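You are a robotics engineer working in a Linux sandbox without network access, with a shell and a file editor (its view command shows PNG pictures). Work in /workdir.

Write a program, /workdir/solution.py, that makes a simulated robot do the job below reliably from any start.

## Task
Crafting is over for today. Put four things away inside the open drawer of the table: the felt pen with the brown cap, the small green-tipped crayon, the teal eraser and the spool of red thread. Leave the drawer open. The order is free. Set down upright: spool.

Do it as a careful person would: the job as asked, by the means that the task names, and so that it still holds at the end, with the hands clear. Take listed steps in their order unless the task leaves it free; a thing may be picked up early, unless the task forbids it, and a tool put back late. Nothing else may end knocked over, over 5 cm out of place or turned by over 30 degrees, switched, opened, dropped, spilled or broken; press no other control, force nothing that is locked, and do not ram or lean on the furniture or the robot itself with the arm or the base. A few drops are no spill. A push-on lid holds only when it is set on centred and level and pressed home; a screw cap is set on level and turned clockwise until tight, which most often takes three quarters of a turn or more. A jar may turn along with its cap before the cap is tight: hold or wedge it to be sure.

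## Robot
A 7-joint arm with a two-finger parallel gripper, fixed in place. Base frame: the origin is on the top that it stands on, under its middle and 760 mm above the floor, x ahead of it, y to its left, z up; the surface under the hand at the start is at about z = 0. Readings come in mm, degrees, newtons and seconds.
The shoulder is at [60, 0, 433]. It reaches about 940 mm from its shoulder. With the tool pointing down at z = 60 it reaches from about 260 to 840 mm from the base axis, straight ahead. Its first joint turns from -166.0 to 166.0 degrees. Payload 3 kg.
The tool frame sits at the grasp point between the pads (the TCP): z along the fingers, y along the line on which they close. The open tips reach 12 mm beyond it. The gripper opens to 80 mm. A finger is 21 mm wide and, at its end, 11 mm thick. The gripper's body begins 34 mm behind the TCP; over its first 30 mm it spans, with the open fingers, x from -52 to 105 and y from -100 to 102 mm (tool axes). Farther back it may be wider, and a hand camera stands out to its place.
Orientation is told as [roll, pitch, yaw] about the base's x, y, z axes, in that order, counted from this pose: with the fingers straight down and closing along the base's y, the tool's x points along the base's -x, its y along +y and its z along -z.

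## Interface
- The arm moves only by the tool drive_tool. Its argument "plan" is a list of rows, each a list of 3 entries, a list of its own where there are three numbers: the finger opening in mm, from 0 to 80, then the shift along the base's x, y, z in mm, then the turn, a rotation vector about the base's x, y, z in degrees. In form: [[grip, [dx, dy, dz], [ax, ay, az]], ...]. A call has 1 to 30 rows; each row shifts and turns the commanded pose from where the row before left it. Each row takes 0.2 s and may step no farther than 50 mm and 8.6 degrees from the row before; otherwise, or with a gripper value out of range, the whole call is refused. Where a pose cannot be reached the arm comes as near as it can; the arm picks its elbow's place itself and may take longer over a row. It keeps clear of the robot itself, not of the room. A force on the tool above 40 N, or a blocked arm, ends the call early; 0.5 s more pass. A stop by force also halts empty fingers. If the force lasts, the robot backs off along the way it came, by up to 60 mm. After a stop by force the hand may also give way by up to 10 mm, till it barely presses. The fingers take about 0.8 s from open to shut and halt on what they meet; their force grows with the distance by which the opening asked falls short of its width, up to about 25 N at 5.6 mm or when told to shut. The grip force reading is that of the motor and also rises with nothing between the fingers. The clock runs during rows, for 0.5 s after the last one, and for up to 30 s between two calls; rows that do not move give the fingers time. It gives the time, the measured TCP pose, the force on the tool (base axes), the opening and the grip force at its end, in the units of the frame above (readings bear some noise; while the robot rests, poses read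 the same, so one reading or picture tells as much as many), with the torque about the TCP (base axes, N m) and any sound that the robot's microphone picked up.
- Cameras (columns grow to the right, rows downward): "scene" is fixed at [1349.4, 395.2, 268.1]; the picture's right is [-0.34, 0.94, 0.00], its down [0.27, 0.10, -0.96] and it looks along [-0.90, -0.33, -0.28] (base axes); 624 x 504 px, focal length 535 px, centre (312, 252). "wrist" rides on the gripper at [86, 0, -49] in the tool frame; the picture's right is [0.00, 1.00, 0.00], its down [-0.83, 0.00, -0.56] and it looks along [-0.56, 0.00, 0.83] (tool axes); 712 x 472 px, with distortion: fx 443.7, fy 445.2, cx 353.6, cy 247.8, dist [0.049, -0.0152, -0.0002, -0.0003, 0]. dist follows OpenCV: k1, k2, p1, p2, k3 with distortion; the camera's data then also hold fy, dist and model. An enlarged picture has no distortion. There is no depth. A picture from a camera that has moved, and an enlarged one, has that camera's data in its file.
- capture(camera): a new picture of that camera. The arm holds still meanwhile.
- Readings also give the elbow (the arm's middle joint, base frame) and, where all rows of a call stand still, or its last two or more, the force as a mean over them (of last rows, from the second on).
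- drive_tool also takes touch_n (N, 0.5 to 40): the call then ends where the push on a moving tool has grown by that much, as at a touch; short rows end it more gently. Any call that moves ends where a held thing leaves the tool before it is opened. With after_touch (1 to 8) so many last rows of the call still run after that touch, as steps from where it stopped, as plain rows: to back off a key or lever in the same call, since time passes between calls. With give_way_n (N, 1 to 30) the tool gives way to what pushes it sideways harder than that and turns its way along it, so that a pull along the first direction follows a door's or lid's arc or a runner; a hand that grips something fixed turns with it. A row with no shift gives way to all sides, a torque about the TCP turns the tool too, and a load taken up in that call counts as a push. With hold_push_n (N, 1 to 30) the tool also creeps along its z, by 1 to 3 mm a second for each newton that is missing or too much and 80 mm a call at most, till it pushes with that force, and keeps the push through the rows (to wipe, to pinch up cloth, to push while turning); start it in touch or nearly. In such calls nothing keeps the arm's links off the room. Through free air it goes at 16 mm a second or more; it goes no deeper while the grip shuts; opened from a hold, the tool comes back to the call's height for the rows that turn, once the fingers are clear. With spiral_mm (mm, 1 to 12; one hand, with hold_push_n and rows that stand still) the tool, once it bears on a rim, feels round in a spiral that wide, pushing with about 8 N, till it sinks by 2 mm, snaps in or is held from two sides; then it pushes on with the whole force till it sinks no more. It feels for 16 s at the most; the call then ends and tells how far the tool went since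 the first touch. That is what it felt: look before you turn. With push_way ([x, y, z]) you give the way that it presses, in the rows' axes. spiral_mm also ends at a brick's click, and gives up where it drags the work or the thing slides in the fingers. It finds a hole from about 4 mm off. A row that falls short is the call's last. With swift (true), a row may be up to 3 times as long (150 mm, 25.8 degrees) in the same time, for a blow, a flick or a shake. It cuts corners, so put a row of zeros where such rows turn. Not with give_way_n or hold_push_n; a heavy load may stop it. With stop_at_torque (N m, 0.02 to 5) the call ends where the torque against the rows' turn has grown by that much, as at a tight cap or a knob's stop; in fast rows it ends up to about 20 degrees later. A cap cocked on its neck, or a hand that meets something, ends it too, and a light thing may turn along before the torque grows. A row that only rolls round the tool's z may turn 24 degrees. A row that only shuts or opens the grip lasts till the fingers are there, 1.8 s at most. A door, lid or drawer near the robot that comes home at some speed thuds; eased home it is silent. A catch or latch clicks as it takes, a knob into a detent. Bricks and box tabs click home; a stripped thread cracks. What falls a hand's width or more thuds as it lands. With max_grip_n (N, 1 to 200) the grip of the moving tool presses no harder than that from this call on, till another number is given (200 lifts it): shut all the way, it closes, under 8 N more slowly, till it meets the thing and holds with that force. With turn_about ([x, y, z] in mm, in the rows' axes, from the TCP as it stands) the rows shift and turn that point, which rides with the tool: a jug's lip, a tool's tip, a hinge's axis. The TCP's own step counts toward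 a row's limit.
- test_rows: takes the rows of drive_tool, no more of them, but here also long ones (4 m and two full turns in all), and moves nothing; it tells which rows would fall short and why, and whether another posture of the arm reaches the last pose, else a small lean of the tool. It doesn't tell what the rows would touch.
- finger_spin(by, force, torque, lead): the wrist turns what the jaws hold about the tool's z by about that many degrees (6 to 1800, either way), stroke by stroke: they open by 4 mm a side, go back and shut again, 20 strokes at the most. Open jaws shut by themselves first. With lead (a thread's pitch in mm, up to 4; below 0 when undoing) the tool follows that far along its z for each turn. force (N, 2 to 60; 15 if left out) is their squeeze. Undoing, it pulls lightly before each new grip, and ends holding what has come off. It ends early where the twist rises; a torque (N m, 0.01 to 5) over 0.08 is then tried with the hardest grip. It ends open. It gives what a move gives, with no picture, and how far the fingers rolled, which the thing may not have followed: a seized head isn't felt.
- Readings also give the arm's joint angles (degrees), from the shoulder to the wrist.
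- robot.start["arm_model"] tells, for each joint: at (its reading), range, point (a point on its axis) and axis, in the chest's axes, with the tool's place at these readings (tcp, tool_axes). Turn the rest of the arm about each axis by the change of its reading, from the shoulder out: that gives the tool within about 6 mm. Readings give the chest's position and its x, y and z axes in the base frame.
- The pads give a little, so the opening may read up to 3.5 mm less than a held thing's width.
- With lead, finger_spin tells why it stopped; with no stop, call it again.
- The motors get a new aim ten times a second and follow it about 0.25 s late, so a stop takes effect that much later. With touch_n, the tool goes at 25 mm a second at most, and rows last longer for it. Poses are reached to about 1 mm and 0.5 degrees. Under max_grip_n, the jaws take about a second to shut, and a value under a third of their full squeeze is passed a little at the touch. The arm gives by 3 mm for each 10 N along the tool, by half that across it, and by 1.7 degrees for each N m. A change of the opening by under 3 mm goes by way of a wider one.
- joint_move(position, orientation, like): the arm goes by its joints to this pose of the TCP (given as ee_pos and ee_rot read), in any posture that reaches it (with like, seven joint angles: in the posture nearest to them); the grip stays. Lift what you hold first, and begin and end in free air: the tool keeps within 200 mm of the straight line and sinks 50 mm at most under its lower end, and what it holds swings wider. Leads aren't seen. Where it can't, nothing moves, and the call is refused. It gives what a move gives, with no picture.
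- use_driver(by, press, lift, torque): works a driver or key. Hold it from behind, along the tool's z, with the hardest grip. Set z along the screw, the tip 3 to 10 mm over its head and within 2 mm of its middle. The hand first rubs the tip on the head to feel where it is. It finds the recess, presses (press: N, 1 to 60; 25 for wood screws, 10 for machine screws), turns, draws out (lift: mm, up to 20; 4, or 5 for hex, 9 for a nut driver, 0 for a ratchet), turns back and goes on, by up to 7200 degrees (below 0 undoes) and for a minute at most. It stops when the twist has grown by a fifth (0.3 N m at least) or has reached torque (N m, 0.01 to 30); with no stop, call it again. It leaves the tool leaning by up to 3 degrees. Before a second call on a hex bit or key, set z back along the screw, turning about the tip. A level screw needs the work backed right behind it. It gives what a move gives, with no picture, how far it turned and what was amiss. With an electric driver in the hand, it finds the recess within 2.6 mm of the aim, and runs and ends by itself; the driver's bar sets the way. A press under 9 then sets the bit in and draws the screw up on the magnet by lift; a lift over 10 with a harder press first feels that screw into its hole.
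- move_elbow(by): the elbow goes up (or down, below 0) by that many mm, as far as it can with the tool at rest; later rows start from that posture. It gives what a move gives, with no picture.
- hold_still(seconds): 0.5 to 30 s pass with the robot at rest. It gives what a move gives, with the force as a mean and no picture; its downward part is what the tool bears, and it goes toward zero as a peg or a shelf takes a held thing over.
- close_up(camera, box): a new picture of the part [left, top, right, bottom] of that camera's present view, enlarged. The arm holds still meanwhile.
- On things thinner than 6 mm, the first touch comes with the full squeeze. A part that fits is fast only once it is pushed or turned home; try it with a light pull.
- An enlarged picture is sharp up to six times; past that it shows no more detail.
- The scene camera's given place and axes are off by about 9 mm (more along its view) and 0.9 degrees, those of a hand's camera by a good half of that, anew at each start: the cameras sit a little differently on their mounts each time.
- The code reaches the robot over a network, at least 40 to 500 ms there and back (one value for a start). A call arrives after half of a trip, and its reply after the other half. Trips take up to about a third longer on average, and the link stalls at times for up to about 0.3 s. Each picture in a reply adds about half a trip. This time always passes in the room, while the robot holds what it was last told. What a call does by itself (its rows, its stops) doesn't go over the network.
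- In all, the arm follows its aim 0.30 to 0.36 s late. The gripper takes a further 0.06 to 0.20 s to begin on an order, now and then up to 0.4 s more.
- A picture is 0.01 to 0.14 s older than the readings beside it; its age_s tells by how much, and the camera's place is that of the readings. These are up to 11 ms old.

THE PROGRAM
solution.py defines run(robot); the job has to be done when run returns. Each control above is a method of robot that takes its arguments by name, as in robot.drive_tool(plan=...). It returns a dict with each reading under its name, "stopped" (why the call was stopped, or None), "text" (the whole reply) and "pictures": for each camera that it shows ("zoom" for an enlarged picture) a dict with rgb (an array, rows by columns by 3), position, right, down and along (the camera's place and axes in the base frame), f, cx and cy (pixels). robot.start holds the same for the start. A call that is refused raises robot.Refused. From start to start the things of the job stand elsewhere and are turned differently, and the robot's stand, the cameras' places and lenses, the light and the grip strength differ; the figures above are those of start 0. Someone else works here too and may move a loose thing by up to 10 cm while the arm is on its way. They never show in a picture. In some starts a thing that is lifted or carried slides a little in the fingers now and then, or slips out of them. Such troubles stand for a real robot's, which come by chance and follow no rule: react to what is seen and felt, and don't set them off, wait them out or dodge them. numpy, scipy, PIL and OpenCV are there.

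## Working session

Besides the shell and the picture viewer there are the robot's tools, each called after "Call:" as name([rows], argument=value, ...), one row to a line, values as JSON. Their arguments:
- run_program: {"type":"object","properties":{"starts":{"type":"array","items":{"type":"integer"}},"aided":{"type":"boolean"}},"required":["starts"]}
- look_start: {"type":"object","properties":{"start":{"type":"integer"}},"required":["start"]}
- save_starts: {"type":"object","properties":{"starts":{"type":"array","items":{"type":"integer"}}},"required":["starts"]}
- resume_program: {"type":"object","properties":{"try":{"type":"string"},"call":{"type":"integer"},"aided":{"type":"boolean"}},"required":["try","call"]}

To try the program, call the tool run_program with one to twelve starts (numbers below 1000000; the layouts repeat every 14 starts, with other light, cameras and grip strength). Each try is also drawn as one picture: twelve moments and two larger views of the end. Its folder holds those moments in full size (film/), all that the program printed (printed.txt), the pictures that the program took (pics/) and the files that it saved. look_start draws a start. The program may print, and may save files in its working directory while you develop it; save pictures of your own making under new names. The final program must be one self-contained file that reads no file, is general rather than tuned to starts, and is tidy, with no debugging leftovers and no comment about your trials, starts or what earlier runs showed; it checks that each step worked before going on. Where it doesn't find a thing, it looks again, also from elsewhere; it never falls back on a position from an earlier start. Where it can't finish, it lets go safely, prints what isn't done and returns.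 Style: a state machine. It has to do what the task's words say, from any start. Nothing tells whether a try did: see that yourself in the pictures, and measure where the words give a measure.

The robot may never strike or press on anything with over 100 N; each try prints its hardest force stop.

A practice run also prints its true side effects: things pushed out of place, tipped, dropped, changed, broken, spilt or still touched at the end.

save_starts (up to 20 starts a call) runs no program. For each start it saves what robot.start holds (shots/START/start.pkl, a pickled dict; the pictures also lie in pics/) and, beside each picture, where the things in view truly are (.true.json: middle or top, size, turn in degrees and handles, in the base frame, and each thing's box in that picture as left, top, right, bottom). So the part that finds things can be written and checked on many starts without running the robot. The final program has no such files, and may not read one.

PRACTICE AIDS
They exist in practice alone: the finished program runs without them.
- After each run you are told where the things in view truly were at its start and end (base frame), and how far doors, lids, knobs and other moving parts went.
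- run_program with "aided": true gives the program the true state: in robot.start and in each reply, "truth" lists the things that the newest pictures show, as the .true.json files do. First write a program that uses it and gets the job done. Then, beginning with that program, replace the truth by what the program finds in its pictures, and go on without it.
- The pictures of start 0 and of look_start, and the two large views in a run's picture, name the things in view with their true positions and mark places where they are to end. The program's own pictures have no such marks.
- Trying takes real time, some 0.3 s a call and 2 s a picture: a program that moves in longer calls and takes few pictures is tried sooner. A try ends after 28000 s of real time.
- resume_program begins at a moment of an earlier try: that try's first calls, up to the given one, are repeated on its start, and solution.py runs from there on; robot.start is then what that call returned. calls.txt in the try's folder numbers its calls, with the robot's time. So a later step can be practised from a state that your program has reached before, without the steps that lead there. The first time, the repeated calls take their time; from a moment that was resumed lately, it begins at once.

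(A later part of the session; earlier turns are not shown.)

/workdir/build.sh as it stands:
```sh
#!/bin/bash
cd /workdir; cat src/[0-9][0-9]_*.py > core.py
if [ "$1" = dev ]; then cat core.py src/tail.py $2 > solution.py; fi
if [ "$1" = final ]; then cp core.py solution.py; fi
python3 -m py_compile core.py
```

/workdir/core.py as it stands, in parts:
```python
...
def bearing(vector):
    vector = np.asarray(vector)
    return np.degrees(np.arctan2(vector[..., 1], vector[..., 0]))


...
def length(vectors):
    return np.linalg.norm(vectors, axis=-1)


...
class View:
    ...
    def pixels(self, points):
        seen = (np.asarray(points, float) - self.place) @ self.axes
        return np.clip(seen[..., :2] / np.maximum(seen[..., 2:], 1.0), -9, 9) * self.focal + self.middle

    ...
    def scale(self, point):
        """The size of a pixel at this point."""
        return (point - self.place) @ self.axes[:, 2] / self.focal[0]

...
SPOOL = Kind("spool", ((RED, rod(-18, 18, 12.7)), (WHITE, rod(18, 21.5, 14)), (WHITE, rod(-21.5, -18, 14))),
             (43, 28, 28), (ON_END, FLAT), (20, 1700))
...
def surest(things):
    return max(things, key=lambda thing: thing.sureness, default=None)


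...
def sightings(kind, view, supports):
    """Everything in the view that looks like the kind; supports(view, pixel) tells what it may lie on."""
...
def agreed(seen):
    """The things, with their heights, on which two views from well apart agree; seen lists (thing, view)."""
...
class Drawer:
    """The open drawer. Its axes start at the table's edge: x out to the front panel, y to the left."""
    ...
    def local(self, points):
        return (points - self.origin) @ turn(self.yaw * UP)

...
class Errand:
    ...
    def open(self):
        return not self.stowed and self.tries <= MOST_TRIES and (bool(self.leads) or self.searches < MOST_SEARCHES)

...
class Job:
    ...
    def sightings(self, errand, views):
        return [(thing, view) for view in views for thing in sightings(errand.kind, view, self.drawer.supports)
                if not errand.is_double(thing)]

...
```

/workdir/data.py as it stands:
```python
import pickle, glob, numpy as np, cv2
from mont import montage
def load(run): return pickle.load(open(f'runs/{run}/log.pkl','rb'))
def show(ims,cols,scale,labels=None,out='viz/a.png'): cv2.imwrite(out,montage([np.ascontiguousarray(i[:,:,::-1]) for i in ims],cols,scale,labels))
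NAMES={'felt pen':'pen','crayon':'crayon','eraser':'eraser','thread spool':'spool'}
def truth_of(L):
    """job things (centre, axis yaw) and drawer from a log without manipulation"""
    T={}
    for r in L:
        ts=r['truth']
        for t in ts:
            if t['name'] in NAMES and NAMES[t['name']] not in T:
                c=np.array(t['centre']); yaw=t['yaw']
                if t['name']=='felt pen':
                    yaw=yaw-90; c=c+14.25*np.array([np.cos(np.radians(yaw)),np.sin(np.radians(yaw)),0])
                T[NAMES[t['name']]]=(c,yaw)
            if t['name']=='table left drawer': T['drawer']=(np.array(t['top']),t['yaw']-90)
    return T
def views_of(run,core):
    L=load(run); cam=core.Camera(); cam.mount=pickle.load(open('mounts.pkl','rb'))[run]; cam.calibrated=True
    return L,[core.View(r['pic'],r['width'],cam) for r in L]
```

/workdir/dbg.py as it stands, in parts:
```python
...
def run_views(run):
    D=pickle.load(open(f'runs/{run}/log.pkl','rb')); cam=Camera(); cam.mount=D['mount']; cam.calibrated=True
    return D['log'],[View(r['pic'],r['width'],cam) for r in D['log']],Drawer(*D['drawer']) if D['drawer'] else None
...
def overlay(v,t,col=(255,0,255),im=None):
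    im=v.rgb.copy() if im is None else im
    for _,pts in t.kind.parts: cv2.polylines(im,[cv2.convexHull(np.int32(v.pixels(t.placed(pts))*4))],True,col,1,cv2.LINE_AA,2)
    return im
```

```bash
cd /workdir && cat > tr2.sh <<'E'
#!/bin/bash
grep -v "^choose\|^   pic\|^   elbow\|^locate -> APP" runs/$1/trace.txt | awk '!/^   drive/ || /TOUCH|stopped|thud|click/' | sed -e 's/  */ /g' -e 's/ j \[.*//' -e 's/cpu [0-9.]* //' -e 's/stopped in row//' -e 's/ spot .*\] \[.*\]$//' | cut -c1-${4:-170} | tail -n +${2:-1} | head -n ${3:-200}
E
chmod +x tr2.sh; for s in 0 5; do echo "== $s"; ./tr2.sh 018_start$s 8; done
```

```text
== 0
 grasp [522.1 41. 29. 30. 0. -0. ]
 shut [522.4, 41.0, 29.7] w 27.0 F [0.1, -0.3, -0.2]
grip -> CARRY t 97.8 spool [522.1 41. 21.5] yaw 0 up s 0.75 w 27.0
carry -> LOCATE t 109.9 spool [525.9 42.6 25.1] yaw -150 s 0.75 w 0.0
approach -> GRIP t 128.2 spool [490.1 54.6 14. ] yaw -151 s 0.49 w 45.8
 grasp [488.9 53.9 16.7 29.5 13.8 -24.4]
 drive 11 2 [489.1, 54.2, 15.8] w 45.8 F [0.2, 0.3, 0.2]  10: TOUCH 
 shut [489.2, 53.9, 16.4] w 15.9 F [0.2, 0.2, -1.1]
grip -> LOCATE t 138.0 spool [490.1 54.6 14. ] yaw -151 s 0.49 w 37.9
 keys {'out of reach, approached as far as the arm can': 'row 5 (row 5: joint 6, 7 at its end (1 is at the shoulder); short by 5.0 mm and 4.0 degrees)'}
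 keys {'out of reach, approached as far as the arm can': 'row 1 (row 1: joint 6, 7 at its end (1 is at the shoulder); short by 28.0 mm and 1.0 degrees)'}
approach -> GRIP t 156.4 spool [487.2 59.2 14. ] yaw -149 s 0.72 w 61.1
 grasp [487.2 59.2 13.2 121. 0. -0. ]
 drive 10 2 [487.7, 58.6, 12.0] w 61.1 F [-0.7, 0.5, -0.3]  8: TOUCH 
 shut [487.5, 58.9, 13.3] w 42.6 F [1.0, -0.3, -0.1]
grip -> CARRY t 165.2 spool [487.2 59.2 14. ] yaw -149 s 0.72 w 42.6
 inhand [-0.3 -1.4 0.4] tilt 90
carry -> SET_DOWN t 169.0 spool [487.2 59.2 14. ] yaw -149 s 0.72 w 42.6
 drive 20 2 [548.6, 50.8, 13.3] w 42.6 F [0.1, -0.7, 0.7]  16: TOUCH 
 inhand [ 0.4 -1.2 -0. ] tilt 90
set_down -> LET_GO t 175.6 spool [487.2 59.2 14. ] yaw -149 s 0.72 w 42.6
let_go -> LOCATE t 178.8 spool [548.6 51.2 14.1] yaw 180 s 0.72 w 54.5
approach -> LOCATE t 193.3 spool [545.7 56.2 35.8] yaw 180 up s 0.73 w 46.2
 grasp [532.7 59.7 47. 165. -12.9 -48.3]
 keys {'out of reach, approached as far as the arm can': 'row 1 (row 1: joint 6 at its end (1 is at the shoulder); short by 4.0 mm and 0.0 degrees)'}
approach -> LOCATE t 210.0 spool [547.5 57.8 14. ] yaw 179 s 0.79 w 46.1
 grasp [546.1 57.8 16.7 -1. -0.5 -28. ]
 test would fall short: row 8 (row 8: joint 5 at its end (1 is at the shoulder); short by 102.0 mm and 0.0 degrees; no clear posture reaches the last pose f
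approach -> LOCATE t 221.4 spool [548.2 58.4 14. ] yaw 179 s 0.72 w 61.2
 grasp [548.2 58.4 13.2 89. 0. -0. ]
approach -> GRIP t 234.4 spool [485. -20.4 14. ] yaw -113 s 0.70 w 46.2
 grasp [484.4 -21.7 16.7 66.8 25.7 -11. ]
 drive 2 3 [482.9, -24.4, 26.8] w 46.3 F [0.7, 0.2, 1.8]  2: TOUCH 
grip -> LOCATE t 238.1 spool [485. -20.4 14. ] yaw -113 s 0.70 w 46.3
approach -> GRIP t 251.8 spool [483.1 -20.3 14. ] yaw -116 s 0.46 w 61.1
 grasp [483.1 -20.3 13.2 154.1 0. -0. ]
 drive 12 2 [482.8, -20.6, 11.9] w 61.1 F [1.6, -0.2, 0.0]  10: TOUCH 
 shut [482.6, -20.6, 12.9] w 43.2 F [-0.6, -0.5, 0.4]
grip -> CARRY t 261.2 spool [483.1 -20.3 14. ] yaw -116 s 0.46 w 43.2
 inhand [-0.2 -1.4 -0.4] tilt 90
carry -> SET_DOWN t 265.7 spool [483.1 -20.3 14. ] yaw -116 s 0.46 w 43.2
 drive 21 2 [548.6, 50.8, 12.9] w 43.3 F [0.8, 0.5, 1.4]  16: TOUCH 
 inhand [ 0.4 -1.5 -0. ] tilt 90
set_down -> LET_GO t 272.3 spool [483.1 -20.3 14. ] yaw -116 s 0.46 w 43.3
let_go -> LOCATE t 276.0 spool [548.6 50.5 14.1] yaw -180 s 0.46 w 55.1
approach -> GRIP t 289.7 spool [550.4 53. 14. ] yaw -177 s 0.26 w 46.3
 grasp [549. 52.9 16.7 2.5 1.2 -28. ]
 drive 8 2 [549.3, 52.1, 15.6] w 45.8 F [0.4, 0.8, 0.1]  8: TOUCH 
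 shut [549.5, 51.8, 16.5] w 15.9 F [-0.1, 0.0, 0.7]
grip -> LOCATE t 299.3 spool [550.4 53. 14. ] yaw -177 s 0.26 w 37.8
 test would fall short: row 9 (row 9: joint 5 at its end (1 is at the shoulder); short by 110.0 mm and 1.0 degrees; no clear posture reaches the last pose f
approach -> GRIP t 316.4 spool [550.8 51.6 14. ] yaw -177 s 0.69 w 61.0
 grasp [550.8 51.6 13.2 92.9 0. -0. ]
 drive 12 2 [551.5, 50.7, 12.4] w 61.0 F [-0.3, 0.4, 0.5]  9: TOUCH 
 shut [552.9, 51.1, 13.1] w 42.3 F [0.0, -0.2, -0.4]
grip -> CARRY t 325.3 spool [550.8 51.6 14. ] yaw -177 s 0.69 w 42.3
 inhand [-0. -0.3 0.9] tilt 90
carry -> SET_DOWN t 328.2 spool [550.8 51.6 14. ] yaw -177 s 0.69 w 42.3
 drive 21 2 [547.4, 50.7, 13.0] w 42.3 F [0.3, 1.4, 0.5]  17: TOUCH 
 inhand [-0.4 -0.3 0.1] tilt 90
set_down -> LET_GO t 334.9 spool [550.8 51.6 14. ] yaw -177 s 0.69 w 42.3
let_go -> LOCATE t 337.9 spool [547.4 51.3 14.1] yaw -180 s 0.69 w 54.3
 test would fall short: row 12, 13 (row 12: joint 5 at its end (1 is at the shoulder); short by 3.0 mm and 7.0 degrees; no clear posture reaches the last po
approach -> CHOOSE t 350.3 spool [546.6 48.8 14. ] yaw -173 s 0.71 w 0.1
finish -> DONE t 353.9 spool [546.6 48.8 14. ] yaw -173 s 0.71 w 79.9
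== 5
 grasp [446.6 568.5 29. 45. 0. -0. ]
 shut [445.1, 568.1, 28.3] w 26.5 F [0.9, 1.0, -0.2]
grip -> CARRY t 105.5 spool [446.6 568.5 21.5] yaw 0 up s 0.71 w 26.5
carry -> LOCATE t 118.3 spool [448.7 572.4 25.2] yaw -135 s 0.71 w 0.1
approach -> GRIP t 137.5 spool [430.7 549.9 14. ] yaw -133 s 0.52 w 45.9
 grasp [429.7 548.8 16.7 47.1 20.5 -19.1]
 drive 10 2 [430.2, 548.1, 15.5] w 45.9 F [-0.6, 0.1, 0.6]  10: TOUCH 
 shut [429.9, 548.3, 16.5] w 15.8 F [0.0, -0.8, -0.1]
grip -> LOCATE t 149.1 spool [430.7 549.9 14. ] yaw -133 s 0.52 w 37.8
approach -> GRIP t 170.6 spool [431.3 549.3 14. ] yaw -131 s 0.76 w 46.0
 grasp [429. 546.6 17. 228.5 37.5 -33.1]
 drive 11 2 [429.2, 546.8, 17.0] w 46.0 F [-0.2, -0.8, 0.6]  7: TOUCH 
 shut [429.3, 546.9, 17.9] w 25.7 F [-1.0, 0.3, 0.0]
grip -> CARRY t 180.2 spool [431.3 549.3 14. ] yaw -131 s 0.76 w 25.7
 drive 6 None [429.6, 546.3, 79.3] w 0.1 F [-0.3, 0.1, 0.0]  6: the held thing left the tool 
carry -> LOCATE t 182.7 spool [431.7 548.6 14. ] yaw -132 s 0.76 w 0.1
approach -> GRIP t 205.7 spool [421.7 542.8 14. ] yaw -132 s 0.52 w 45.3
 grasp [420.7 541.7 16.7 48.3 20.9 -18.6]
 drive 12 2 [420.8, 543.7, 15.6] w 45.7 F [1.1, 0.3, 0.7]  9: TOUCH 
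 shut [421.0, 543.8, 16.9] w 15.6 F [-0.3, -0.7, 0.5]
grip -> LOCATE t 217.2 spool [421.7 542.8 14. ] yaw -132 s 0.52 w 38.0
approach -> GRIP t 236.4 spool [432. 538.3 14. ] yaw -131 s 0.53 w 45.8
 grasp [431. 537.2 16.7 49.1 21.2 -18.3]
 drive 10 2 [431.6, 536.3, 15.7] w 45.8 F [0.0, -0.2, 0.2]  9: TOUCH 
 shut [431.3, 536.5, 16.8] w 15.9 F [-0.4, 0.3, 0.3]
grip -> LOCATE t 247.9 spool [432. 538.3 14. ] yaw -131 s 0.53 w 38.0
approach -> GRIP t 272.2 spool [433.2 537.7 14. ] yaw -130 s 0.77 w 45.6
 grasp [430.9 535. 17. 229.9 38.2 -32.2]
 drive 8 2 [430.6, 535.7, 17.2] w 45.6 F [-0.1, -0.3, -0.2]  7: TOUCH 
 shut [430.4, 535.8, 18.6] w 24.6 F [0.1, -0.5, 0.3]
grip -> CARRY t 281.8 spool [433.2 537.7 14. ] yaw -130 s 0.77 w 24.6
 drive 11 None [456.0, 545.6, 83.3] w 0.2 F [-0.6, -0.7, 0.4]  11: the held thing left the tool 
 keys {'heard': 'thud'}
carry -> LOCATE t 293.0 spool [458.1 548.4 24.9] yaw 148 s 0.77 w 0.2
approach -> CHOOSE t 313.7 spool [407.9 602.6 -99. ] yaw 165 s 0.70 w 0.2
approach -> LOCATE t 334.9 spool [403.6 601.9 -69.6] yaw 180 up s 0.50 w 45.6
 grasp [399.5 606. -58.6 -45. -19.8 -19.8]
locate -> CHOOSE t 355.2 spool [403.9 603.6 -77.6] yaw 0 up s 0.59 w 0.2
finish -> DONE t 363.8 spool [403.9 603.6 -77.6] yaw 0 up s 0.59 w 79.6
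```

```bash
cd /workdir && for s in 3 11; do echo "== $s"; ./tr2.sh 018_start$s 11 60 200| grep -v "stops so far"; done; python3 - <<'E'
import pickle
s=pickle.load(open('shots/0/start.pkl','rb'))
print([(j['at'],j['range']) for j in s['arm_model']['joints']] if 'joints' in s['arm_model'] else s['arm_model'])
E
```

```text
== 3
 shut [131.0, -313.9, 27.6] w 26.8 F [0.4, 0.0, 0.3]
grip -> CARRY t 113.1 spool [ 132.3 -314.8 21.5] yaw 0 up s 0.76 w 26.8
 drive 4 3 [131.0, -314.0, 52.5] w 26.8 F [-0.4, 0.5, -0.3]  4: TOUCH 
carry -> LOCATE t 125.8 spool [ 134.6 -310.1 25.1] yaw -150 s 0.76 w 0.0
approach -> GRIP t 139.5 spool [ 116.2 -312.4 14. ] yaw -123 s 0.68 w 45.9
 grasp [ 115.4 -313.7 16.7 57.4 23.6 -15.1]
 drive 12 2 [116.3, -314.3, 18.5] w 45.9 F [0.3, 0.3, -0.3]  8: TOUCH 
 shut [115.4, -314.8, 19.1] w 15.9 F [0.5, 0.9, 0.3]
grip -> LOCATE t 151.1 spool [ 116.2 -312.4 14. ] yaw -123 s 0.68 w 38.0
approach -> GRIP t 170.9 spool [ 117.3 -313.5 14. ] yaw -123 s 0.74 w 45.4
 grasp [ 115.4 -316.5 17. -122.5 42.2 -26.9]
 drive 2 3 [109.4, -325.0, 28.3] w 45.4 F [-0.1, 0.0, 1.5]  2: TOUCH 
grip -> LOCATE t 174.7 spool [ 117.3 -313.5 14. ] yaw -123 s 0.74 w 45.4
approach -> GRIP t 194.7 spool [ 116.6 -312.7 14. ] yaw -123 s 0.76 w 46.2
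 grasp [ 116.6 -312.7 13.2 57.3 0. -0. ]
 drive 9 2 [116.2, -314.7, 12.0] w 46.2 F [1.1, -0.1, 1.5]  9: TOUCH 
 shut [116.0, -314.7, 13.0] w 16.3 F [-0.4, -0.8, -0.4]
grip -> LOCATE t 206.5 spool [ 116.6 -312.7 14. ] yaw -123 s 0.76 w 38.1
approach -> GRIP t 219.3 spool [ 118.1 -314.1 14. ] yaw -124 s 0.64 w 61.1
 grasp [ 118.1 -314.1 13.2 -34.1 0. -0. ]
 drive 2 3 [120.3, -313.5, 27.8] w 61.0 F [0.5, -0.2, 0.1]  2: the force on the tool passed its limit at 40 N (the readings are from after the stop) 
grip -> LOCATE t 223.2 spool [ 118.1 -314.1 14. ] yaw -124 s 0.64 w 61.0
approach -> GRIP t 244.6 spool [ 116.6 -315.1 14. ] yaw -123 s 0.72 w 45.8
 grasp [ 116.6 -315.1 13.2 -122.9 0. -0. ]
 drive 11 2 [115.6, -313.6, 12.2] w 45.7 F [-0.3, 0.6, 0.6]  8: TOUCH 
 shut [115.9, -313.9, 14.2] w 16.2 F [-0.1, 1.2, 0.6]
grip -> LOCATE t 255.4 spool [ 116.6 -315.1 14. ] yaw -123 s 0.72 w 38.0
approach -> GRIP t 275.5 spool [ 117.1 -312.3 14. ] yaw -123 s 0.76 w 46.3
 grasp [ 117.2 -312.2 14.8 56.6 -8.3 5.5]
 drive 12 2 [115.4, -313.0, 13.9] w 46.3 F [-0.9, 0.9, 0.5]  10: TOUCH 
 shut [116.4, -312.5, 15.7] w 15.9 F [-0.9, -0.3, 0.8]
grip -> LOCATE t 287.1 spool [ 117.1 -312.3 14. ] yaw -123 s 0.76 w 37.6
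approach -> GRIP t 300.7 spool [ 117.3 -313.6 14. ] yaw -120 s 0.62 w 61.3
 grasp [ 117.2 -313.5 14.8 -30. -5. -8.7]
 drive 2 3 [114.2, -311.8, 29.9] w 61.3 F [0.3, -0.1, -0.7]  2: the force on the tool passed its limit at 40 N (the readings are from after the stop) 
grip -> LOCATE t 304.6 spool [ 117.3 -313.6 14. ] yaw -120 s 0.62 w 61.3
approach -> GRIP t 319.6 spool [ 116.4 -312.8 14. ] yaw -122 s 0.74 w 45.9
 grasp [ 116.3 -312.9 14.8 57.6 8.4 -5.4]
 drive 10 2 [114.4, -311.3, 14.0] w 45.9 F [0.1, 0.4, 0.0]  10: TOUCH 
 shut [113.9, -312.4, 14.8] w 16.0 F [-1.3, 0.7, 0.0]
grip -> LOCATE t 330.9 spool [ 116.4 -312.8 14. ] yaw -122 s 0.74 w 37.9
approach -> CHOOSE t 341.6 spool [ 114.9 -312.5 14. ] yaw -124 s 0.76 w 0.0
finish -> DONE t 345.5 spool [ 114.9 -312.5 14. ] yaw -124 s 0.76 w 80.0
== 11
carry -> LOCATE t 101.7 spool [539. 71. 25.2] yaw 1 s 0.82 w 0.1
approach -> GRIP t 120.2 spool [554.7 73.2 14. ] yaw 0 s 0.56 w 45.9
 grasp [556.1 73.2 16.7 180.4 -0.2 28. ]
 drive 11 2 [556.5, 73.4, 15.7] w 45.9 F [-0.2, 0.4, 1.2]  10: TOUCH 
 shut [555.9, 73.8, 16.3] w 15.7 F [0.0, 0.0, 0.5]
grip -> LOCATE t 130.5 spool [554.7 73.2 14. ] yaw 0 s 0.56 w 37.7
approach -> GRIP t 150.0 spool [553.1 70.2 14. ] yaw 1 s 0.83 w 45.5
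 grasp [556.6 70.2 17. 0.8 -0.7 50. ]
 drive 11 2 [557.1, 70.5, 16.7] w 45.5 F [0.0, 0.8, 0.1]  9: TOUCH 
 shut [555.7, 70.7, 17.7] w 24.9 F [-0.3, -0.5, -0.1]
grip -> CARRY t 159.0 spool [553.1 70.2 14. ] yaw 1 s 0.83 w 24.9
 inhand [ 0.5 9.4 -5.7] tilt 35
carry -> SET_DOWN t 166.8 spool [553.1 70.2 14. ] yaw 1 s 0.83 w 15.4
 drive 21 2 [568.8, 97.1, 34.3] w 15.4 F [0.8, 0.3, 1.4]  10: TOUCH 
 inhand [ 0.2 9.8 -6. ] tilt 34
set_down -> LET_GO t 172.5 spool [553.1 70.2 14. ] yaw 1 s 0.83 w 15.4
let_go -> LOCATE t 175.9 spool [568.8 100.2 24. ] yaw 92 up s 0.83 w 27.1
approach -> GRIP t 193.9 spool [573.4 134.6 14. ] yaw 85 s 0.83 w 46.6
 grasp [573.7 138.1 17. 85.2 -49.8 4.2]
 drive 2 3 [574.8, 142.5, 27.0] w 46.6 F [-0.1, -0.3, 0.9]  2: TOUCH 
grip -> LOCATE t 198.0 spool [573.4 134.6 14. ] yaw 85 s 0.83 w 46.6
approach -> GRIP t 213.2 spool [575.5 135.4 14. ] yaw 88 s 0.75 w 61.3
 grasp [575.5 135.4 13.2 -2.5 0. -0. ]
 drive 2 3 [575.7, 135.3, 28.2] w 61.3 F [-1.1, 0.8, 0.4]  2: TOUCH 
grip -> LOCATE t 216.8 spool [575.5 135.4 14. ] yaw 88 s 0.75 w 61.3
approach -> GRIP t 239.0 spool [573.6 134.8 14. ] yaw 85 s 0.82 w 46.0
 grasp [573.7 136.3 16.7 -94.7 -27.9 2.3]
 drive 11 2 [574.1, 136.1, 19.3] w 46.0 F [0.2, 0.4, 1.1]  5: TOUCH 
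 shut [574.0, 135.9, 20.6] w 15.8 F [0.2, 1.0, 0.2]
grip -> LOCATE t 249.2 spool [573.6 134.8 14. ] yaw 85 s 0.82 w 37.7
approach -> GRIP t 269.0 spool [573.7 139.8 14. ] yaw 85 s 0.80 w 45.7
 grasp [573.7 139.8 13.2 85.2 0. -0. ]
 drive 2 3 [573.3, 139.9, 19.2] w 45.9 F [0.2, 0.7, 1.0]  2: TOUCH 
grip -> LOCATE t 272.9 spool [573.7 139.8 14. ] yaw 85 s 0.80 w 45.9
approach -> GRIP t 293.8 spool [571.8 136.7 14. ] yaw 82 s 0.74 w 60.6
 grasp [571.8 136.7 13.2 171.7 0. -0. ]
 drive 2 3 [571.7, 135.5, 27.8] w 60.6 F [1.0, 0.6, -0.2]  2: the force on the tool passed its limit at 40 N (the readings are from after the stop) 
grip -> LOCATE t 297.4 spool [571.8 136.7 14. ] yaw 82 s 0.74 w 60.6
approach -> GRIP t 312.2 spool [574.1 141.9 14. ] yaw 85 s 0.77 w 46.0
 grasp [574.1 141.7 14.8 84.9 10. -0.9]
 drive 9 2 [573.9, 141.7, 13.7] w 45.9 F [0.1, 0.4, 0.3]  8: TOUCH 
 shut [573.8, 141.7, 14.8] w 26.3 F [-0.5, 0.1, 1.3]
grip -> CARRY t 321.4 spool [574.1 141.9 14. ] yaw 85 s 0.77 w 26.3
 inhand [ 7.5 -6.7 2.1] tilt 95
carry -> SET_DOWN t 327.6 spool [574.1 141.9 14. ] yaw 85 s 0.77 w 26.2
 drive 21 2 [577.5, 95.4, 14.1] w 26.2 F [-0.3, 0.1, 0.4]  17: TOUCH 
 inhand [ 7.7 -6.5 1.7] tilt 95
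set_down -> LET_GO t 334.7 spool [574.1 141.9 14. ] yaw 85 s 0.77 w 26.2
let_go -> LOCATE t 337.9 spool [577.3 95.5 14.1] yaw 165 s 0.77 w 38.3
approach -> GRIP t 358.3 spool [585.2 89. 14. ] yaw 152 s 0.84 w 45.7
 grasp [582.1 90.6 17. 151.8 -23.6 -44.1]
 drive 11 2 [581.8, 90.2, 18.9] w 45.7 F [-0.2, 0.3, 0.2]  6: TOUCH 
 shut [581.9, 90.5, 19.9] w 25.3 F [0.1, 0.2, 0.1]
grip -> CARRY t 367.4 spool [585.2 89. 14. ] yaw 152 s 0.84 w 25.3
 inhand [-0.2 0.6 -0.5] tilt 11
carry -> SET_DOWN t 374.5 spool [585.2 89. 14. ] yaw 152 s 0.84 w 25.3
 drive 5 3 [599.6, 167.3, 44.6] w 25.2 F [-0.5, -0.5, 0.6]  5: TOUCH 
 inhand [-0.3 -0.2 0.1] tilt 11
set_down -> FINISH t 377.7 spool [585.2 89. 14. ] yaw 152 s 0.84 w 25.2
 drive 27 2 [583.1, 90.4, 49.1] w 24.9 F [0.1, -0.5, 0.6]  17: the arm was blocked (forearm on something outside) 
{'at': [4.59, -6.28, -4.12, 147.92, -0.72, 38.35, 1.09], 'range': [[-164.0, 164.0], [-99.0, 99.0], [-164.0, 164.0], [6.0, 174.0], [-164.0, 164.0], [-33.0, 179.0], [-209.0, 119.0]], 'point': [[60.0, 0.0, 0.0], [60.0, 0.0, 0.0], [25.6, -2.8, 314.1], [107.6, -2.1, 323.1], [410.5, 2.5, 73.2], [410.5, 2.5, 73.2], [498.5, 4.1, -33.8]], 'axis': [[0.0, 0.0, 1.0], [-0.0801, 0.9968, 0.0], [-0.109, -0.0088, 0.994], [-0.0087, 0.9999, 0.0079], [0.6203, 0.0116, -0.7843], [-0.0186, 0.9998, 0.0], [0.0, 0.0, -1.0]], 'slides': [False, False, False, False, False, False, False], 'tcp': [498.5, 4.1, -133.8], 'tool_axes': [[-1.0, 0.0004, 0.0], [0.0004, 1.0, 0.0], [0.0, 0.0, -1.0]]}
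```

```bash
cd /workdir && cat > evalspool.py <<'E'
from dbg import *
import glob,sys
def groups():
    for run in sorted(glob.glob('runs/01[4-9]_*')+glob.glob('runs/02*')):
        run=run[5:]
        try: log,views,dr=run_views(run)
        except Exception: continue
        g=[]
        for i,(r,v) in enumerate(zip(log,views)):
            if r['tag']=='locate' and r['kind']=='spool' and (not g or len(g)<2): g.append(i)
            else: g=[]
            if len(g)==2:
                tr=[x for k in g for x in (log[k]['truth'] or []) if x['name']=='thread spool']
                if tr: yield run,g[0],[views[k] for k in g],dr,tr[0]
                g=[]
if __name__=='__main__':
    G=list(groups()); ims=[]; errs={0:[],1:[]}
    for run,i,vs,dr,tr in G:
        seen=[(t,v) for v in vs for t in sightings(SPOOL,v,dr.supports)]
        ag=[t for t in agreed(seen) if length(t.centre-tr['centre'])<50]
        lying=60<tr['tilt']<120
        good=[t for t in ag if t.on_end!=lying]; bad=[t for t in ag if t.on_end==lying]
        if good: 
            t=surest(good); d=t.centre-tr['centre']; errs[lying].append([*d,t.sureness])
        if bad or not good:
            print(run,i,tr['centre'],tr['tilt'],'good',[(t.centre,round(t.sureness,2)) for t in good],'bad',[(t.centre,round(t.sureness,2)) for t in bad])
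            if len(ims)<24:
              for v in vs:
                im=v.rgb.copy()
                for t in bad: overlay(v,t,(255,0,255),im)
                for t in good: overlay(v,t,(0,255,0),im)
                c=np.array(tr['centre'],float); p=v.pixels(c); s=45/v.scale(c)
                M=np.array([[120/s,0,120-p[0]*120/s],[0,120/s,120-p[1]*120/s]])
                ims.append(cv2.warpAffine(im,M,(240,240),flags=cv2.INTER_CUBIC))
    for k,e in errs.items(): e=np.array(e); print(k,len(e),'mean',e.mean(0),'sd',e.std(0),'max',np.abs(e).max(0),'min s',e[:,3].min())
    ims+=[np.zeros((240,240,3),np.uint8)]*(-len(ims)%6)
    if ims: cv2.imwrite('viz/a.png',np.vstack([np.hstack(ims[k:k+6]) for k in range(0,len(ims),6)])[...,::-1])
E
./build.sh; time python3 evalspool.py; python3 - <<'E'
from dbg import *
import json,glob
for run,st in (('015_start8',8),('015_start11',11)):
    try: D=pickle.load(open(f'runs/{run}/log.pkl','rb'))
    except: continue
    dr=Drawer(*D['drawer']); S={}
    for r in D['log']:
        for x in r['truth']: S.setdefault((x['name'],tuple(x.get('centre',()))),x)
    for (n,c),x in S.items():
        if c and dr.local(np.array(c))[0]>-520 and c[2]>-20: print(n,dr.local(np.array(c)).round(),x.get('size'),round(x.get('yaw',0)-dr.yaw))
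E
```

```text
014_start8 46 [691.0, 37.0, 14.0] 90 good [] bad []
014_start8 51 [691.0, 37.0, 14.0] 90 good [(array([691.45,  38.24,  15.43]), 0.72)] bad [(array([692.29,  40.17,  32.54]), 0.53)]
014_start8 59 [691.0, 37.0, 14.0] 90 good [(array([691.48,  38.23,  15.42]), 0.72)] bad [(array([692.68,  40.04,  31.81]), 0.5)]
014_start8 63 [691.0, 37.0, 14.0] 90 good [(array([691.05,  37.94,  15.84]), 0.72)] bad [(array([690.88,  38.99,  34.54]), 0.58)]
014_start8 67 [691.0, 37.0, 14.0] 90 good [(array([691.42,  37.96,  15.1 ]), 0.72)] bad [(array([692.61,  40.33,  32.76]), 0.54)]
014_start8 71 [691.0, 37.0, 14.0] 90 good [(array([691.04,  37.85,  16.16]), 0.72)] bad [(array([690.9 ,  38.96,  34.47]), 0.57)]
014_start8 75 [691.0, 37.0, 14.0] 90 good [(array([691.55,  38.38,  15.51]), 0.72)] bad [(array([692.49,  40.09,  32.45]), 0.51)]
014_start8 79 [691.0, 37.0, 14.0] 90 good [(array([692.17,  38.18,  14.63]), 0.73)] bad [(array([691.75,  39.61,  33.69]), 0.56)]
014_start8 83 [691.0, 37.0, 14.0] 90 good [(array([691.82,  38.39,  14.67]), 0.72)] bad [(array([692.42,  40.29,  32.1 ]), 0.53)]
015_start5 37 [445.0, 567.0, 22.0] 0 good [] bad []
015_start5 39 [445.0, 567.0, 22.0] 0 good [] bad []
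015_start5 41 [445.0, 567.0, 22.0] 0 good [] bad []
015_start9 45 [357.0, 648.0, -91.0] 0 good [(array([357.27, 649.99, -87.9 ]), 0.69)] bad [(array([ 356.06,  650.58, -106.57]), 0.32)]
016_start0 17 [545.0, 55.0, 14.0] 90 good [(array([545.14,  54.94,  15.24]), 0.76)] bad [(array([545.67,  53.98,  34.13]), 0.68)]
016_start0 21 [546.0, 52.0, 14.0] 90 good [(array([546.22,  52.79,  15.1 ]), 0.73)] bad [(array([548.26,  53.74,  31.99]), 0.65)]
016_start3 21 [178.0, -337.0, 14.0] 90 good [(array([ 179.54, -338.12,   15.24]), 0.73)] bad [(array([ 181.96, -339.34,   32.84]), 0.48)]
016_start3 25 [182.0, -340.0, 14.0] 90 good [(array([ 182.58, -340.97,   15.17]), 0.71)] bad [(array([ 182.94, -341.96,   33.98]), 0.6)]
016_start5 21 [478.0, 521.0, 14.0] 90 good [(array([478.19, 522.08,  15.55]), 0.71)] bad [(array([475.32, 522.49,  33.31]), 0.54)]
016_start5 29 [477.0, 522.0, 14.0] 90 good [(array([477.21, 523.17,  15.35]), 0.68)] bad [(array([478.07, 525.6 ,  33.05]), 0.47)]
016_start5 37 [477.0, 522.0, 14.0] 90 good [(array([476.9 , 522.68,  14.97]), 0.69)] bad [(array([478.03, 525.39,  33.86]), 0.49)]
016_start5 41 [478.0, 522.0, 14.0] 90 good [(array([478.01, 523.2 ,  14.88]), 0.7)] bad [(array([476.06, 525.63,  30.23]), 0.39)]
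016_start5 47 [513.0, 514.0, 14.0] 90 good [(array([513.33, 514.8 ,  15.24]), 0.69)] bad [(array([514.5 , 514.27,  34.27]), 0.58)]
016_start5 51 [514.0, 514.0, 14.0] 90 good [(array([514.79, 513.37,  15.54]), 0.69)] bad [(array([515.77, 513.49,  34.  ]), 0.59)]
016_start8 17 [685.0, 47.0, 14.0] 90 good [(array([684.96,  48.21,  13.98]), 0.7)] bad [(array([686.25,  47.63,  31.71]), 0.41)]
016_start8 25 [678.0, 55.0, 14.0] 90 good [(array([678.22,  55.94,  14.53]), 0.72)] bad [(array([681.22,  57.43,  30.06]), 0.51)]
016_start8 29 [677.0, 54.0, 14.0] 90 good [(array([677.07,  55.47,  14.  ]), 0.73)] bad [(array([679.02,  57.11,  29.76]), 0.53)]
016_start8 33 [675.0, 56.0, 14.0] 90 good [(array([674.81,  57.42,  14.25]), 0.72)] bad [(array([676.8 ,  58.71,  30.78]), 0.54)]
016_start8 41 [676.0, 55.0, 14.0] 90 good [(array([675.75,  55.75,  14.26]), 0.73)] bad [(array([678.01,  57.8 ,  30.78]), 0.53)]
016_start8 51 [715.0, 62.0, 14.0] 90 good [(array([714.97,  62.2 ,  13.93]), 0.7)] bad [(array([717.48,  61.87,  31.8 ]), 0.57)]
016_start8 55 [714.0, 63.0, 14.0] 90 good [(array([714.33,  63.75,  14.47]), 0.7)] bad [(array([716.39,  63.27,  32.46]), 0.58)]
016_start9 26 [457.0, 329.0, 14.0] 90 good [(array([458.1 , 330.61,  15.84]), 0.72)] bad [(array([459.94, 328.7 ,  32.74]), 0.55)]
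018_start0 21 [488.0, 58.0, 14.0] 90 good [(array([487.57,  58.55,  14.73]), 0.74)] bad [(array([488.97,  58.71,  32.84]), 0.67)]
018_start0 27 [548.0, 58.0, 14.0] 90 good [(array([546.44,  58.16,  14.82]), 0.73)] bad [(array([545.69,  56.22,  35.79]), 0.73)]
018_start0 30 [548.0, 58.0, 14.0] 90 good [(array([547.55,  57.77,  15.82]), 0.79)] bad [(array([544.93,  58.12,  34.15]), 0.61)]
018_start0 32 [548.0, 58.0, 14.0] 90 good [(array([548.16,  58.39,  14.74]), 0.72)] bad [(array([547.82,  57.96,  35.03]), 0.67)]
018_start0 44 [548.0, 52.0, 14.0] 90 good [(array([548.16,  52.92,  14.6 ]), 0.72)] bad [(array([549.12,  52.73,  33.92]), 0.69)]
018_start0 48 [551.0, 51.0, 14.0] 90 good [(array([550.87,  51.13,  14.4 ]), 0.71)] bad [(array([550.89,  50.99,  34.9 ]), 0.7)]
018_start0 54 [547.0, 49.0, 14.0] 90 good [(array([546.61,  48.8 ,  15.37]), 0.71)] bad [(array([547.81,  48.64,  36.02]), 0.67)]
018_start11 17 [557.0, 73.0, 14.0] 90 good [(array([556.17,  73.7 ,  15.42]), 0.74)] bad [(array([556.78,  72.24,  34.91]), 0.71)]
018_start11 21 [555.0, 69.0, 14.0] 90 good [(array([554.36,  69.92,  15.63]), 0.78)] bad [(array([552.8 ,  69.08,  33.03]), 0.67)]
018_start11 27 [574.0, 135.0, 16.0] 96 good [(array([574.33, 135.75,  19.29]), 0.7)] bad [(array([575.95, 135.3 ,  37.95]), 0.56)]
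018_start11 37 [574.0, 135.0, 16.0] 96 good [(array([573.52, 136.26,  15.71]), 0.79)] bad [(array([570.28, 137.94,  36.83]), 0.7)]
018_start11 43 [574.0, 136.0, 16.0] 96 good [(array([573.57, 136.17,  18.57]), 0.73)] bad [(array([574.31, 138.9 ,  36.04]), 0.67)]
018_start11 49 [585.0, 89.0, 14.0] 90 good [(array([584.08,  89.57,  14.64]), 0.75)] bad [(array([583.44,  89.58,  33.07]), 0.42)]
018_start3 20 [116.0, -312.0, 14.0] 90 good [(array([ 116.29, -312.78,   14.98]), 0.76)] bad [(array([ 118.76, -311.19,   30.81]), 0.54)]
018_start3 24 [117.0, -313.0, 14.0] 90 good [(array([ 116.85, -313.53,   15.58]), 0.75)] bad [(array([ 117.08, -312.63,   33.16]), 0.59)]
018_start3 27 [117.0, -313.0, 14.0] 90 good [(array([ 116.88, -313.44,   15.07]), 0.75)] bad [(array([ 119.26, -310.61,   29.25]), 0.64)]
018_start3 31 [117.0, -313.0, 14.0] 90 good [(array([ 117.11, -314.33,   15.37]), 0.75)] bad [(array([ 117.46, -311.7 ,   32.88]), 0.59)]
018_start3 34 [117.0, -313.0, 14.0] 90 good [(array([ 117.21, -313.46,   14.73]), 0.75)] bad [(array([ 119.66, -310.48,   28.57]), 0.64)]
018_start3 38 [116.0, -313.0, 14.0] 90 good [(array([ 116.53, -313.14,   15.28]), 0.75)] bad [(array([ 119.14, -310.23,   29.47]), 0.64)]
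018_start3 42 [116.0, -313.0, 14.0] 90 good [(array([ 116.18, -313.74,   15.67]), 0.75)] bad [(array([ 116.64, -312.38,   32.9 ]), 0.6)]
018_start3 45 [116.0, -313.0, 14.0] 90 good [(array([ 116.94, -313.12,   14.61]), 0.75)] bad [(array([ 119.12, -310.27,   29.88]), 0.65)]
018_start3 49 [115.0, -312.0, 14.0] 90 good [(array([ 114.86, -312.55,   15.57]), 0.76)] bad [(array([ 114.81, -310.94,   34.33]), 0.62)]
018_start5 17 [429.0, 548.0, 14.0] 90 good [(array([429.37, 548.75,  14.55]), 0.73)] bad [(array([430.56, 548.75,  34.76]), 0.5)]
018_start5 21 [430.0, 549.0, 14.0] 90 good [(array([430.33, 549.48,  14.57]), 0.69)] bad [(array([430.5 , 547.48,  34.72]), 0.62)]
018_start5 25 [420.0, 541.0, 14.0] 90 good [(array([420.47, 541.15,  16.44]), 0.73)] bad [(array([419.93, 538.23,  35.5 ]), 0.69)]
018_start5 29 [431.0, 537.0, 14.0] 90 good [(array([430.72, 536.77,  15.62]), 0.68)] bad [(array([431.07, 535.9 ,  34.1 ]), 0.63)]
018_start5 33 [432.0, 537.0, 14.0] 90 good [(array([432.33, 538.12,  14.18]), 0.69)] bad [(array([431.76, 535.6 ,  34.89]), 0.63)]
018_start5 37 [407.0, 603.0, -99.0] 90 good [] bad []
018_start5 39 [407.0, 603.0, -99.0] 90 good [] bad []
018_start5 43 [407.0, 603.0, -99.0] 90 good [] bad []
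018_start8 20 [599.0, 55.0, 14.0] 90 good [(array([598.87,  55.3 ,  15.89]), 0.75)] bad [(array([596.51,  57.27,  31.72]), 0.54)]
018_start9 21 [381.0, 301.0, 14.0] 90 good [(array([381.88, 303.01,  16.25]), 0.72)] bad [(array([383.69, 304.01,  32.96]), 0.65)]
018_start9 24 [381.0, 301.0, 14.0] 90 good [(array([382.35, 302.64,  17.76]), 0.72)] bad [(array([383.64, 304.81,  33.87]), 0.65)]
018_start9 30 [419.0, 344.0, 14.0] 90 good [(array([419.65, 345.72,  16.37]), 0.72)] bad [(array([421.  , 345.44,  34.72]), 0.64)]
018_start9 32 [419.0, 344.0, 14.0] 90 good [(array([419.39, 345.39,  17.14]), 0.72)] bad [(array([421.02, 346.27,  35.28]), 0.6)]
018_start9 36 [421.0, 344.0, 14.0] 90 good [(array([422.18, 345.54,  16.63]), 0.72)] bad [(array([423.52, 345.26,  36.68]), 0.61)]
018_start9 40 [422.0, 344.0, 14.0] 90 good [(array([423.41, 346.14,  16.75]), 0.73)] bad [(array([424.31, 346.47,  34.91]), 0.63)]
018_start9 46 [442.0, 372.0, 14.0] 90 good [(array([443.18, 374.5 ,  16.23]), 0.73)] bad [(array([443.47, 374.  ,  35.35]), 0.62)]
018_start9 56 [426.0, 403.0, 14.0] 90 good [(array([425.81, 404.16,  17.42]), 0.78)] bad [(array([424.77, 403.05,  33.91]), 0.62)]
0 60 mean [0.06 0.16 1.83 0.71] sd [0.62 0.85 0.8  0.03] max [1.33 1.99 3.68 0.79] min s 0.6298232078552246
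1 77 mean [0.19 0.72 1.27 0.73] sd [0.64 0.81 0.96 0.03] max [1.56 2.5  3.76 0.79] min s 0.6670404672622681
felt pen [-371.  365.   21.] [9.0, 9.0, 143.0] -217
crayon [-200.   48.    4.] [92.0, 8.0, 8.0] -152
eraser [-115.  -80.    6.] [62.0, 22.0, 12.0] 74
thread spool [-43.  11.  22.] [28.0, 28.0, 43.0] -47
card fence [-371.  302.   16.] [136.0, 60.0, 1.0] 54
pen cap [-324.  428.   22.] [11.0, 11.0, 42.0] -217
bamboo board [-432.  318.    8.] [380.0, 280.0, 16.0] 83
card offcut [-480.  566.    0.] [29.0, 9.0, 1.0] -180
card offcut [-508.  557.    0.] [24.0, 8.0, 1.0] -250
hot glue stick [-364.  742.   98.] [7.0, 7.0, 100.0] -134
glue gun [-371.  721.   53.] [181.0, 27.0, 107.0] -107
hot glue stick [-500.  687.    7.] [7.0, 7.0, 100.0] -185
hot glue stick [-516.  689.    7.] [7.0, 7.0, 100.0] -184
glue gun trigger [-373.  713.   29.] None -90
sponge [-312. -188.   16.] None -90
art brush [-414. -103.    5.] [225.0, 9.0, 10.0] -269
art brush [-384. -115.    5.] [225.0, 9.0, 10.0] -266
water bowl [-507. -108.   25.] [140.0, 136.0, 51.0] 90
drip tile [-400.  627.    3.] [45.0, 75.0, 5.0] 73
ruler [-282.  692.    1.] [160.0, 26.0, 2.0] -267
wire stand [-389.  661.    9.] None -90
felt pen [130.   2.  65.] [9.0, 9.0, 143.0] -130
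pen cap [71. 54. 65.] [11.0, 11.0, 42.0] -130
crayon [150.  49.  65.] [92.0, 8.0, 8.0] -190
eraser [ 88. -28.  63.] [62.0, 22.0, 12.0] -160
thread spool [136.  75.  81.] [28.0, 28.0, 43.0] -18
real	2m31.597s
user	2m36.001s
sys	0m8.287s
```

View /workdir/viz/a.png

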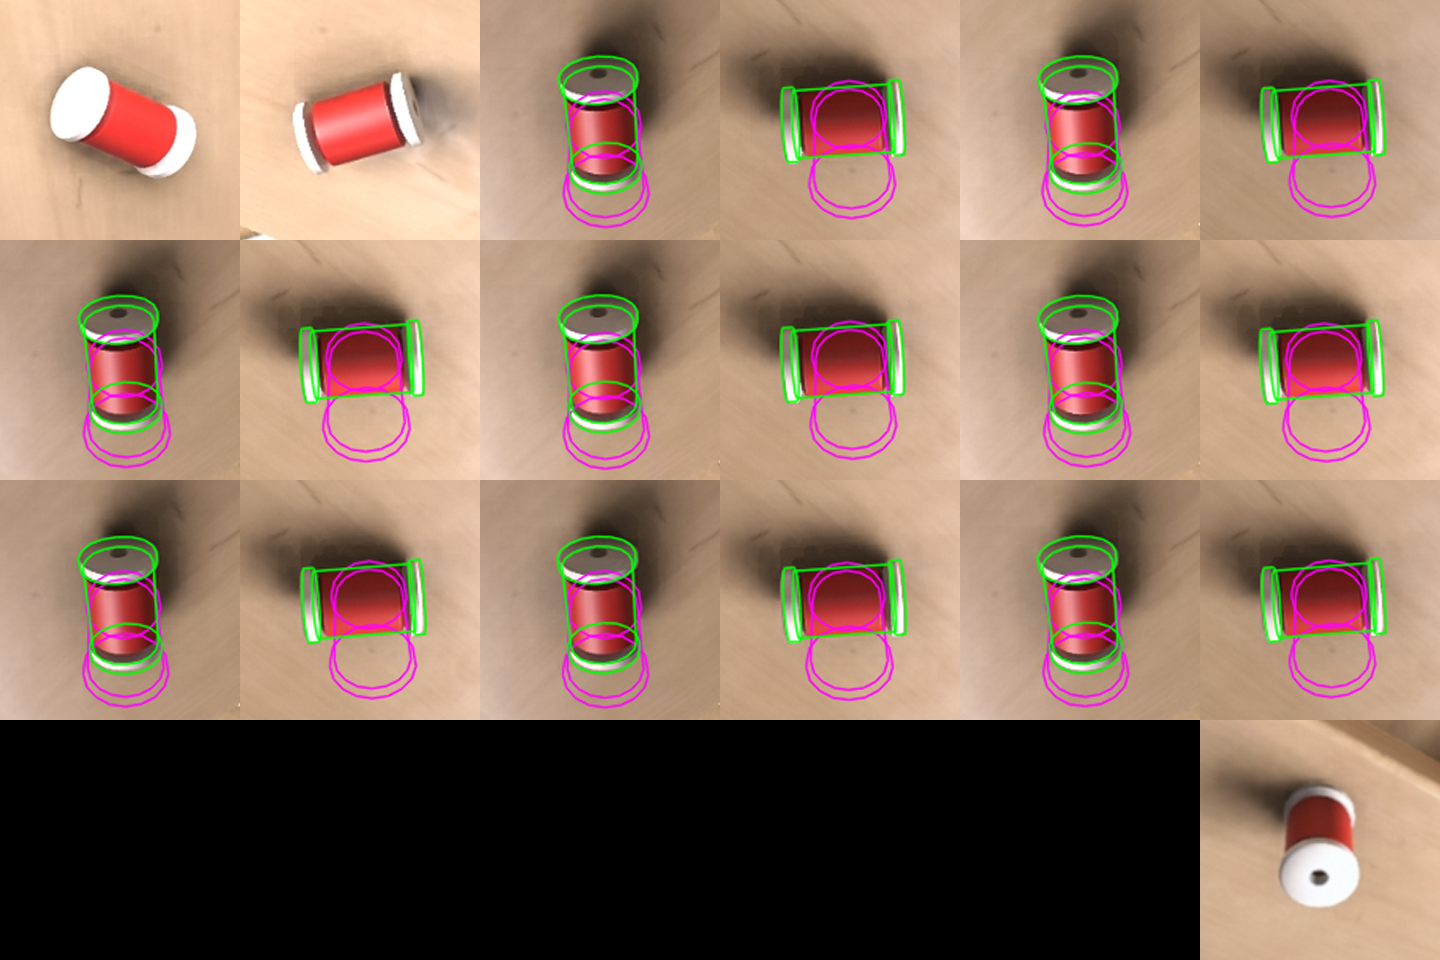

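```bash
cd /workdir && python3 - <<'E'
from dbg import *
log,views,dr=run_views('018_start5')
print(dr.local(np.array([407,603,-99.])))
ims=[]
for i in range(37,len(log)):
    r,v=log[i],views[i]
    ss=sightings(SPOOL,v,dr.supports)
    print(i,r['tag'],r['pose'],[(t.centre,t.on_end,round(bearing(t.axes[:,0])),round(t.sureness,2)) for t in ss])
    im=v.rgb.copy()
    for t in ss: overlay(v,t,(255,0,255) if t.on_end else (0,255,0),im)
    ims.append(cv2.resize(im,None,fx=.5,fy=.5,interpolation=cv2.INTER_AREA))
ims+=[ims[0]*0]*(-len(ims)%4)
cv2.imwrite('viz/a.png',np.vstack([np.hstack(ims[k:k+4]) for k in range(0,len(ims),4)])[...,::-1])
E
```

```text
[ 17.21 -63.22 -99.  ]
37 locate [474.3  489.8  191.1  104.9   -0.29  -0.08] []
38 locate [399.4  533.3  191.    14.8    0.05  -0.19] [(array([408.51, 603.15, -99.  ]), np.False_, -14, 0.75), (array([739.67, 372.77,  14.  ]), np.False_, -22, 0.32)]
39 locate [339.6  621.5  134.8  -14.79   1.67   6.7 ] [(array([408.36, 602.68, -99.  ]), np.False_, -16, 0.68), (array([420.76, 598.96, -91.5 ]), np.True_, 0, 0.19)]
40 locate [338.2  602.6  134.4    0.21  -0.13   7.3 ] [(array([408.45, 602.82, -99.  ]), np.False_, 165, 0.67), (array([417.81, 601.09, -91.5 ]), np.True_, 0, 0.24)]
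41 locate [369.5  540.2  136.6   59.9   -5.8    3.36] [(array([404.41, 605.1 , -99.  ]), np.False_, 0, 0.6), (array([380.84, 559.24,  21.5 ]), np.True_, 0, 0.51), (array([407.07, 609.24, -91.5 ]), np.True_, 0, 0.45), (array([370.5 , 552.09,  14.  ]), np.False_, -130, 0.28)]
42 approach [376.6  629.7    4.3  -44.9  -19.69 -19.76] [(array([408.84, 601.57, -99.  ]), np.False_, -18, 0.75), (array([416.24, 600.18, -91.5 ]), np.True_, 0, 0.17)]
43 locate [350.8  601.8  129.3   -0.1    0.01   7.1 ] [(array([408.58, 602.67, -99.  ]), np.False_, 164, 0.67)]
44 locate [372.1  541.4  135.2   59.99  -5.93   3.54] [(array([404.74, 605.13, -99.  ]), np.False_, 0, 0.59), (array([378.83, 560.25,  21.5 ]), np.True_, 0, 0.55), (array([406.81, 609.29, -91.5 ]), np.True_, 0, 0.44), (array([369.18, 551.38,  14.  ]), np.False_, 50, 0.28)]
45 locate [467.3  639.3  135.3  209.79   3.29  -5.95] [(array([397.95, 601.38, -91.5 ]), np.True_, 0, 0.53), (array([451.12, 626.91,  21.5 ]), np.True_, 0, 0.42), (array([406.65, 607.87, -99.  ]), np.False_, 46, 0.19)]
```

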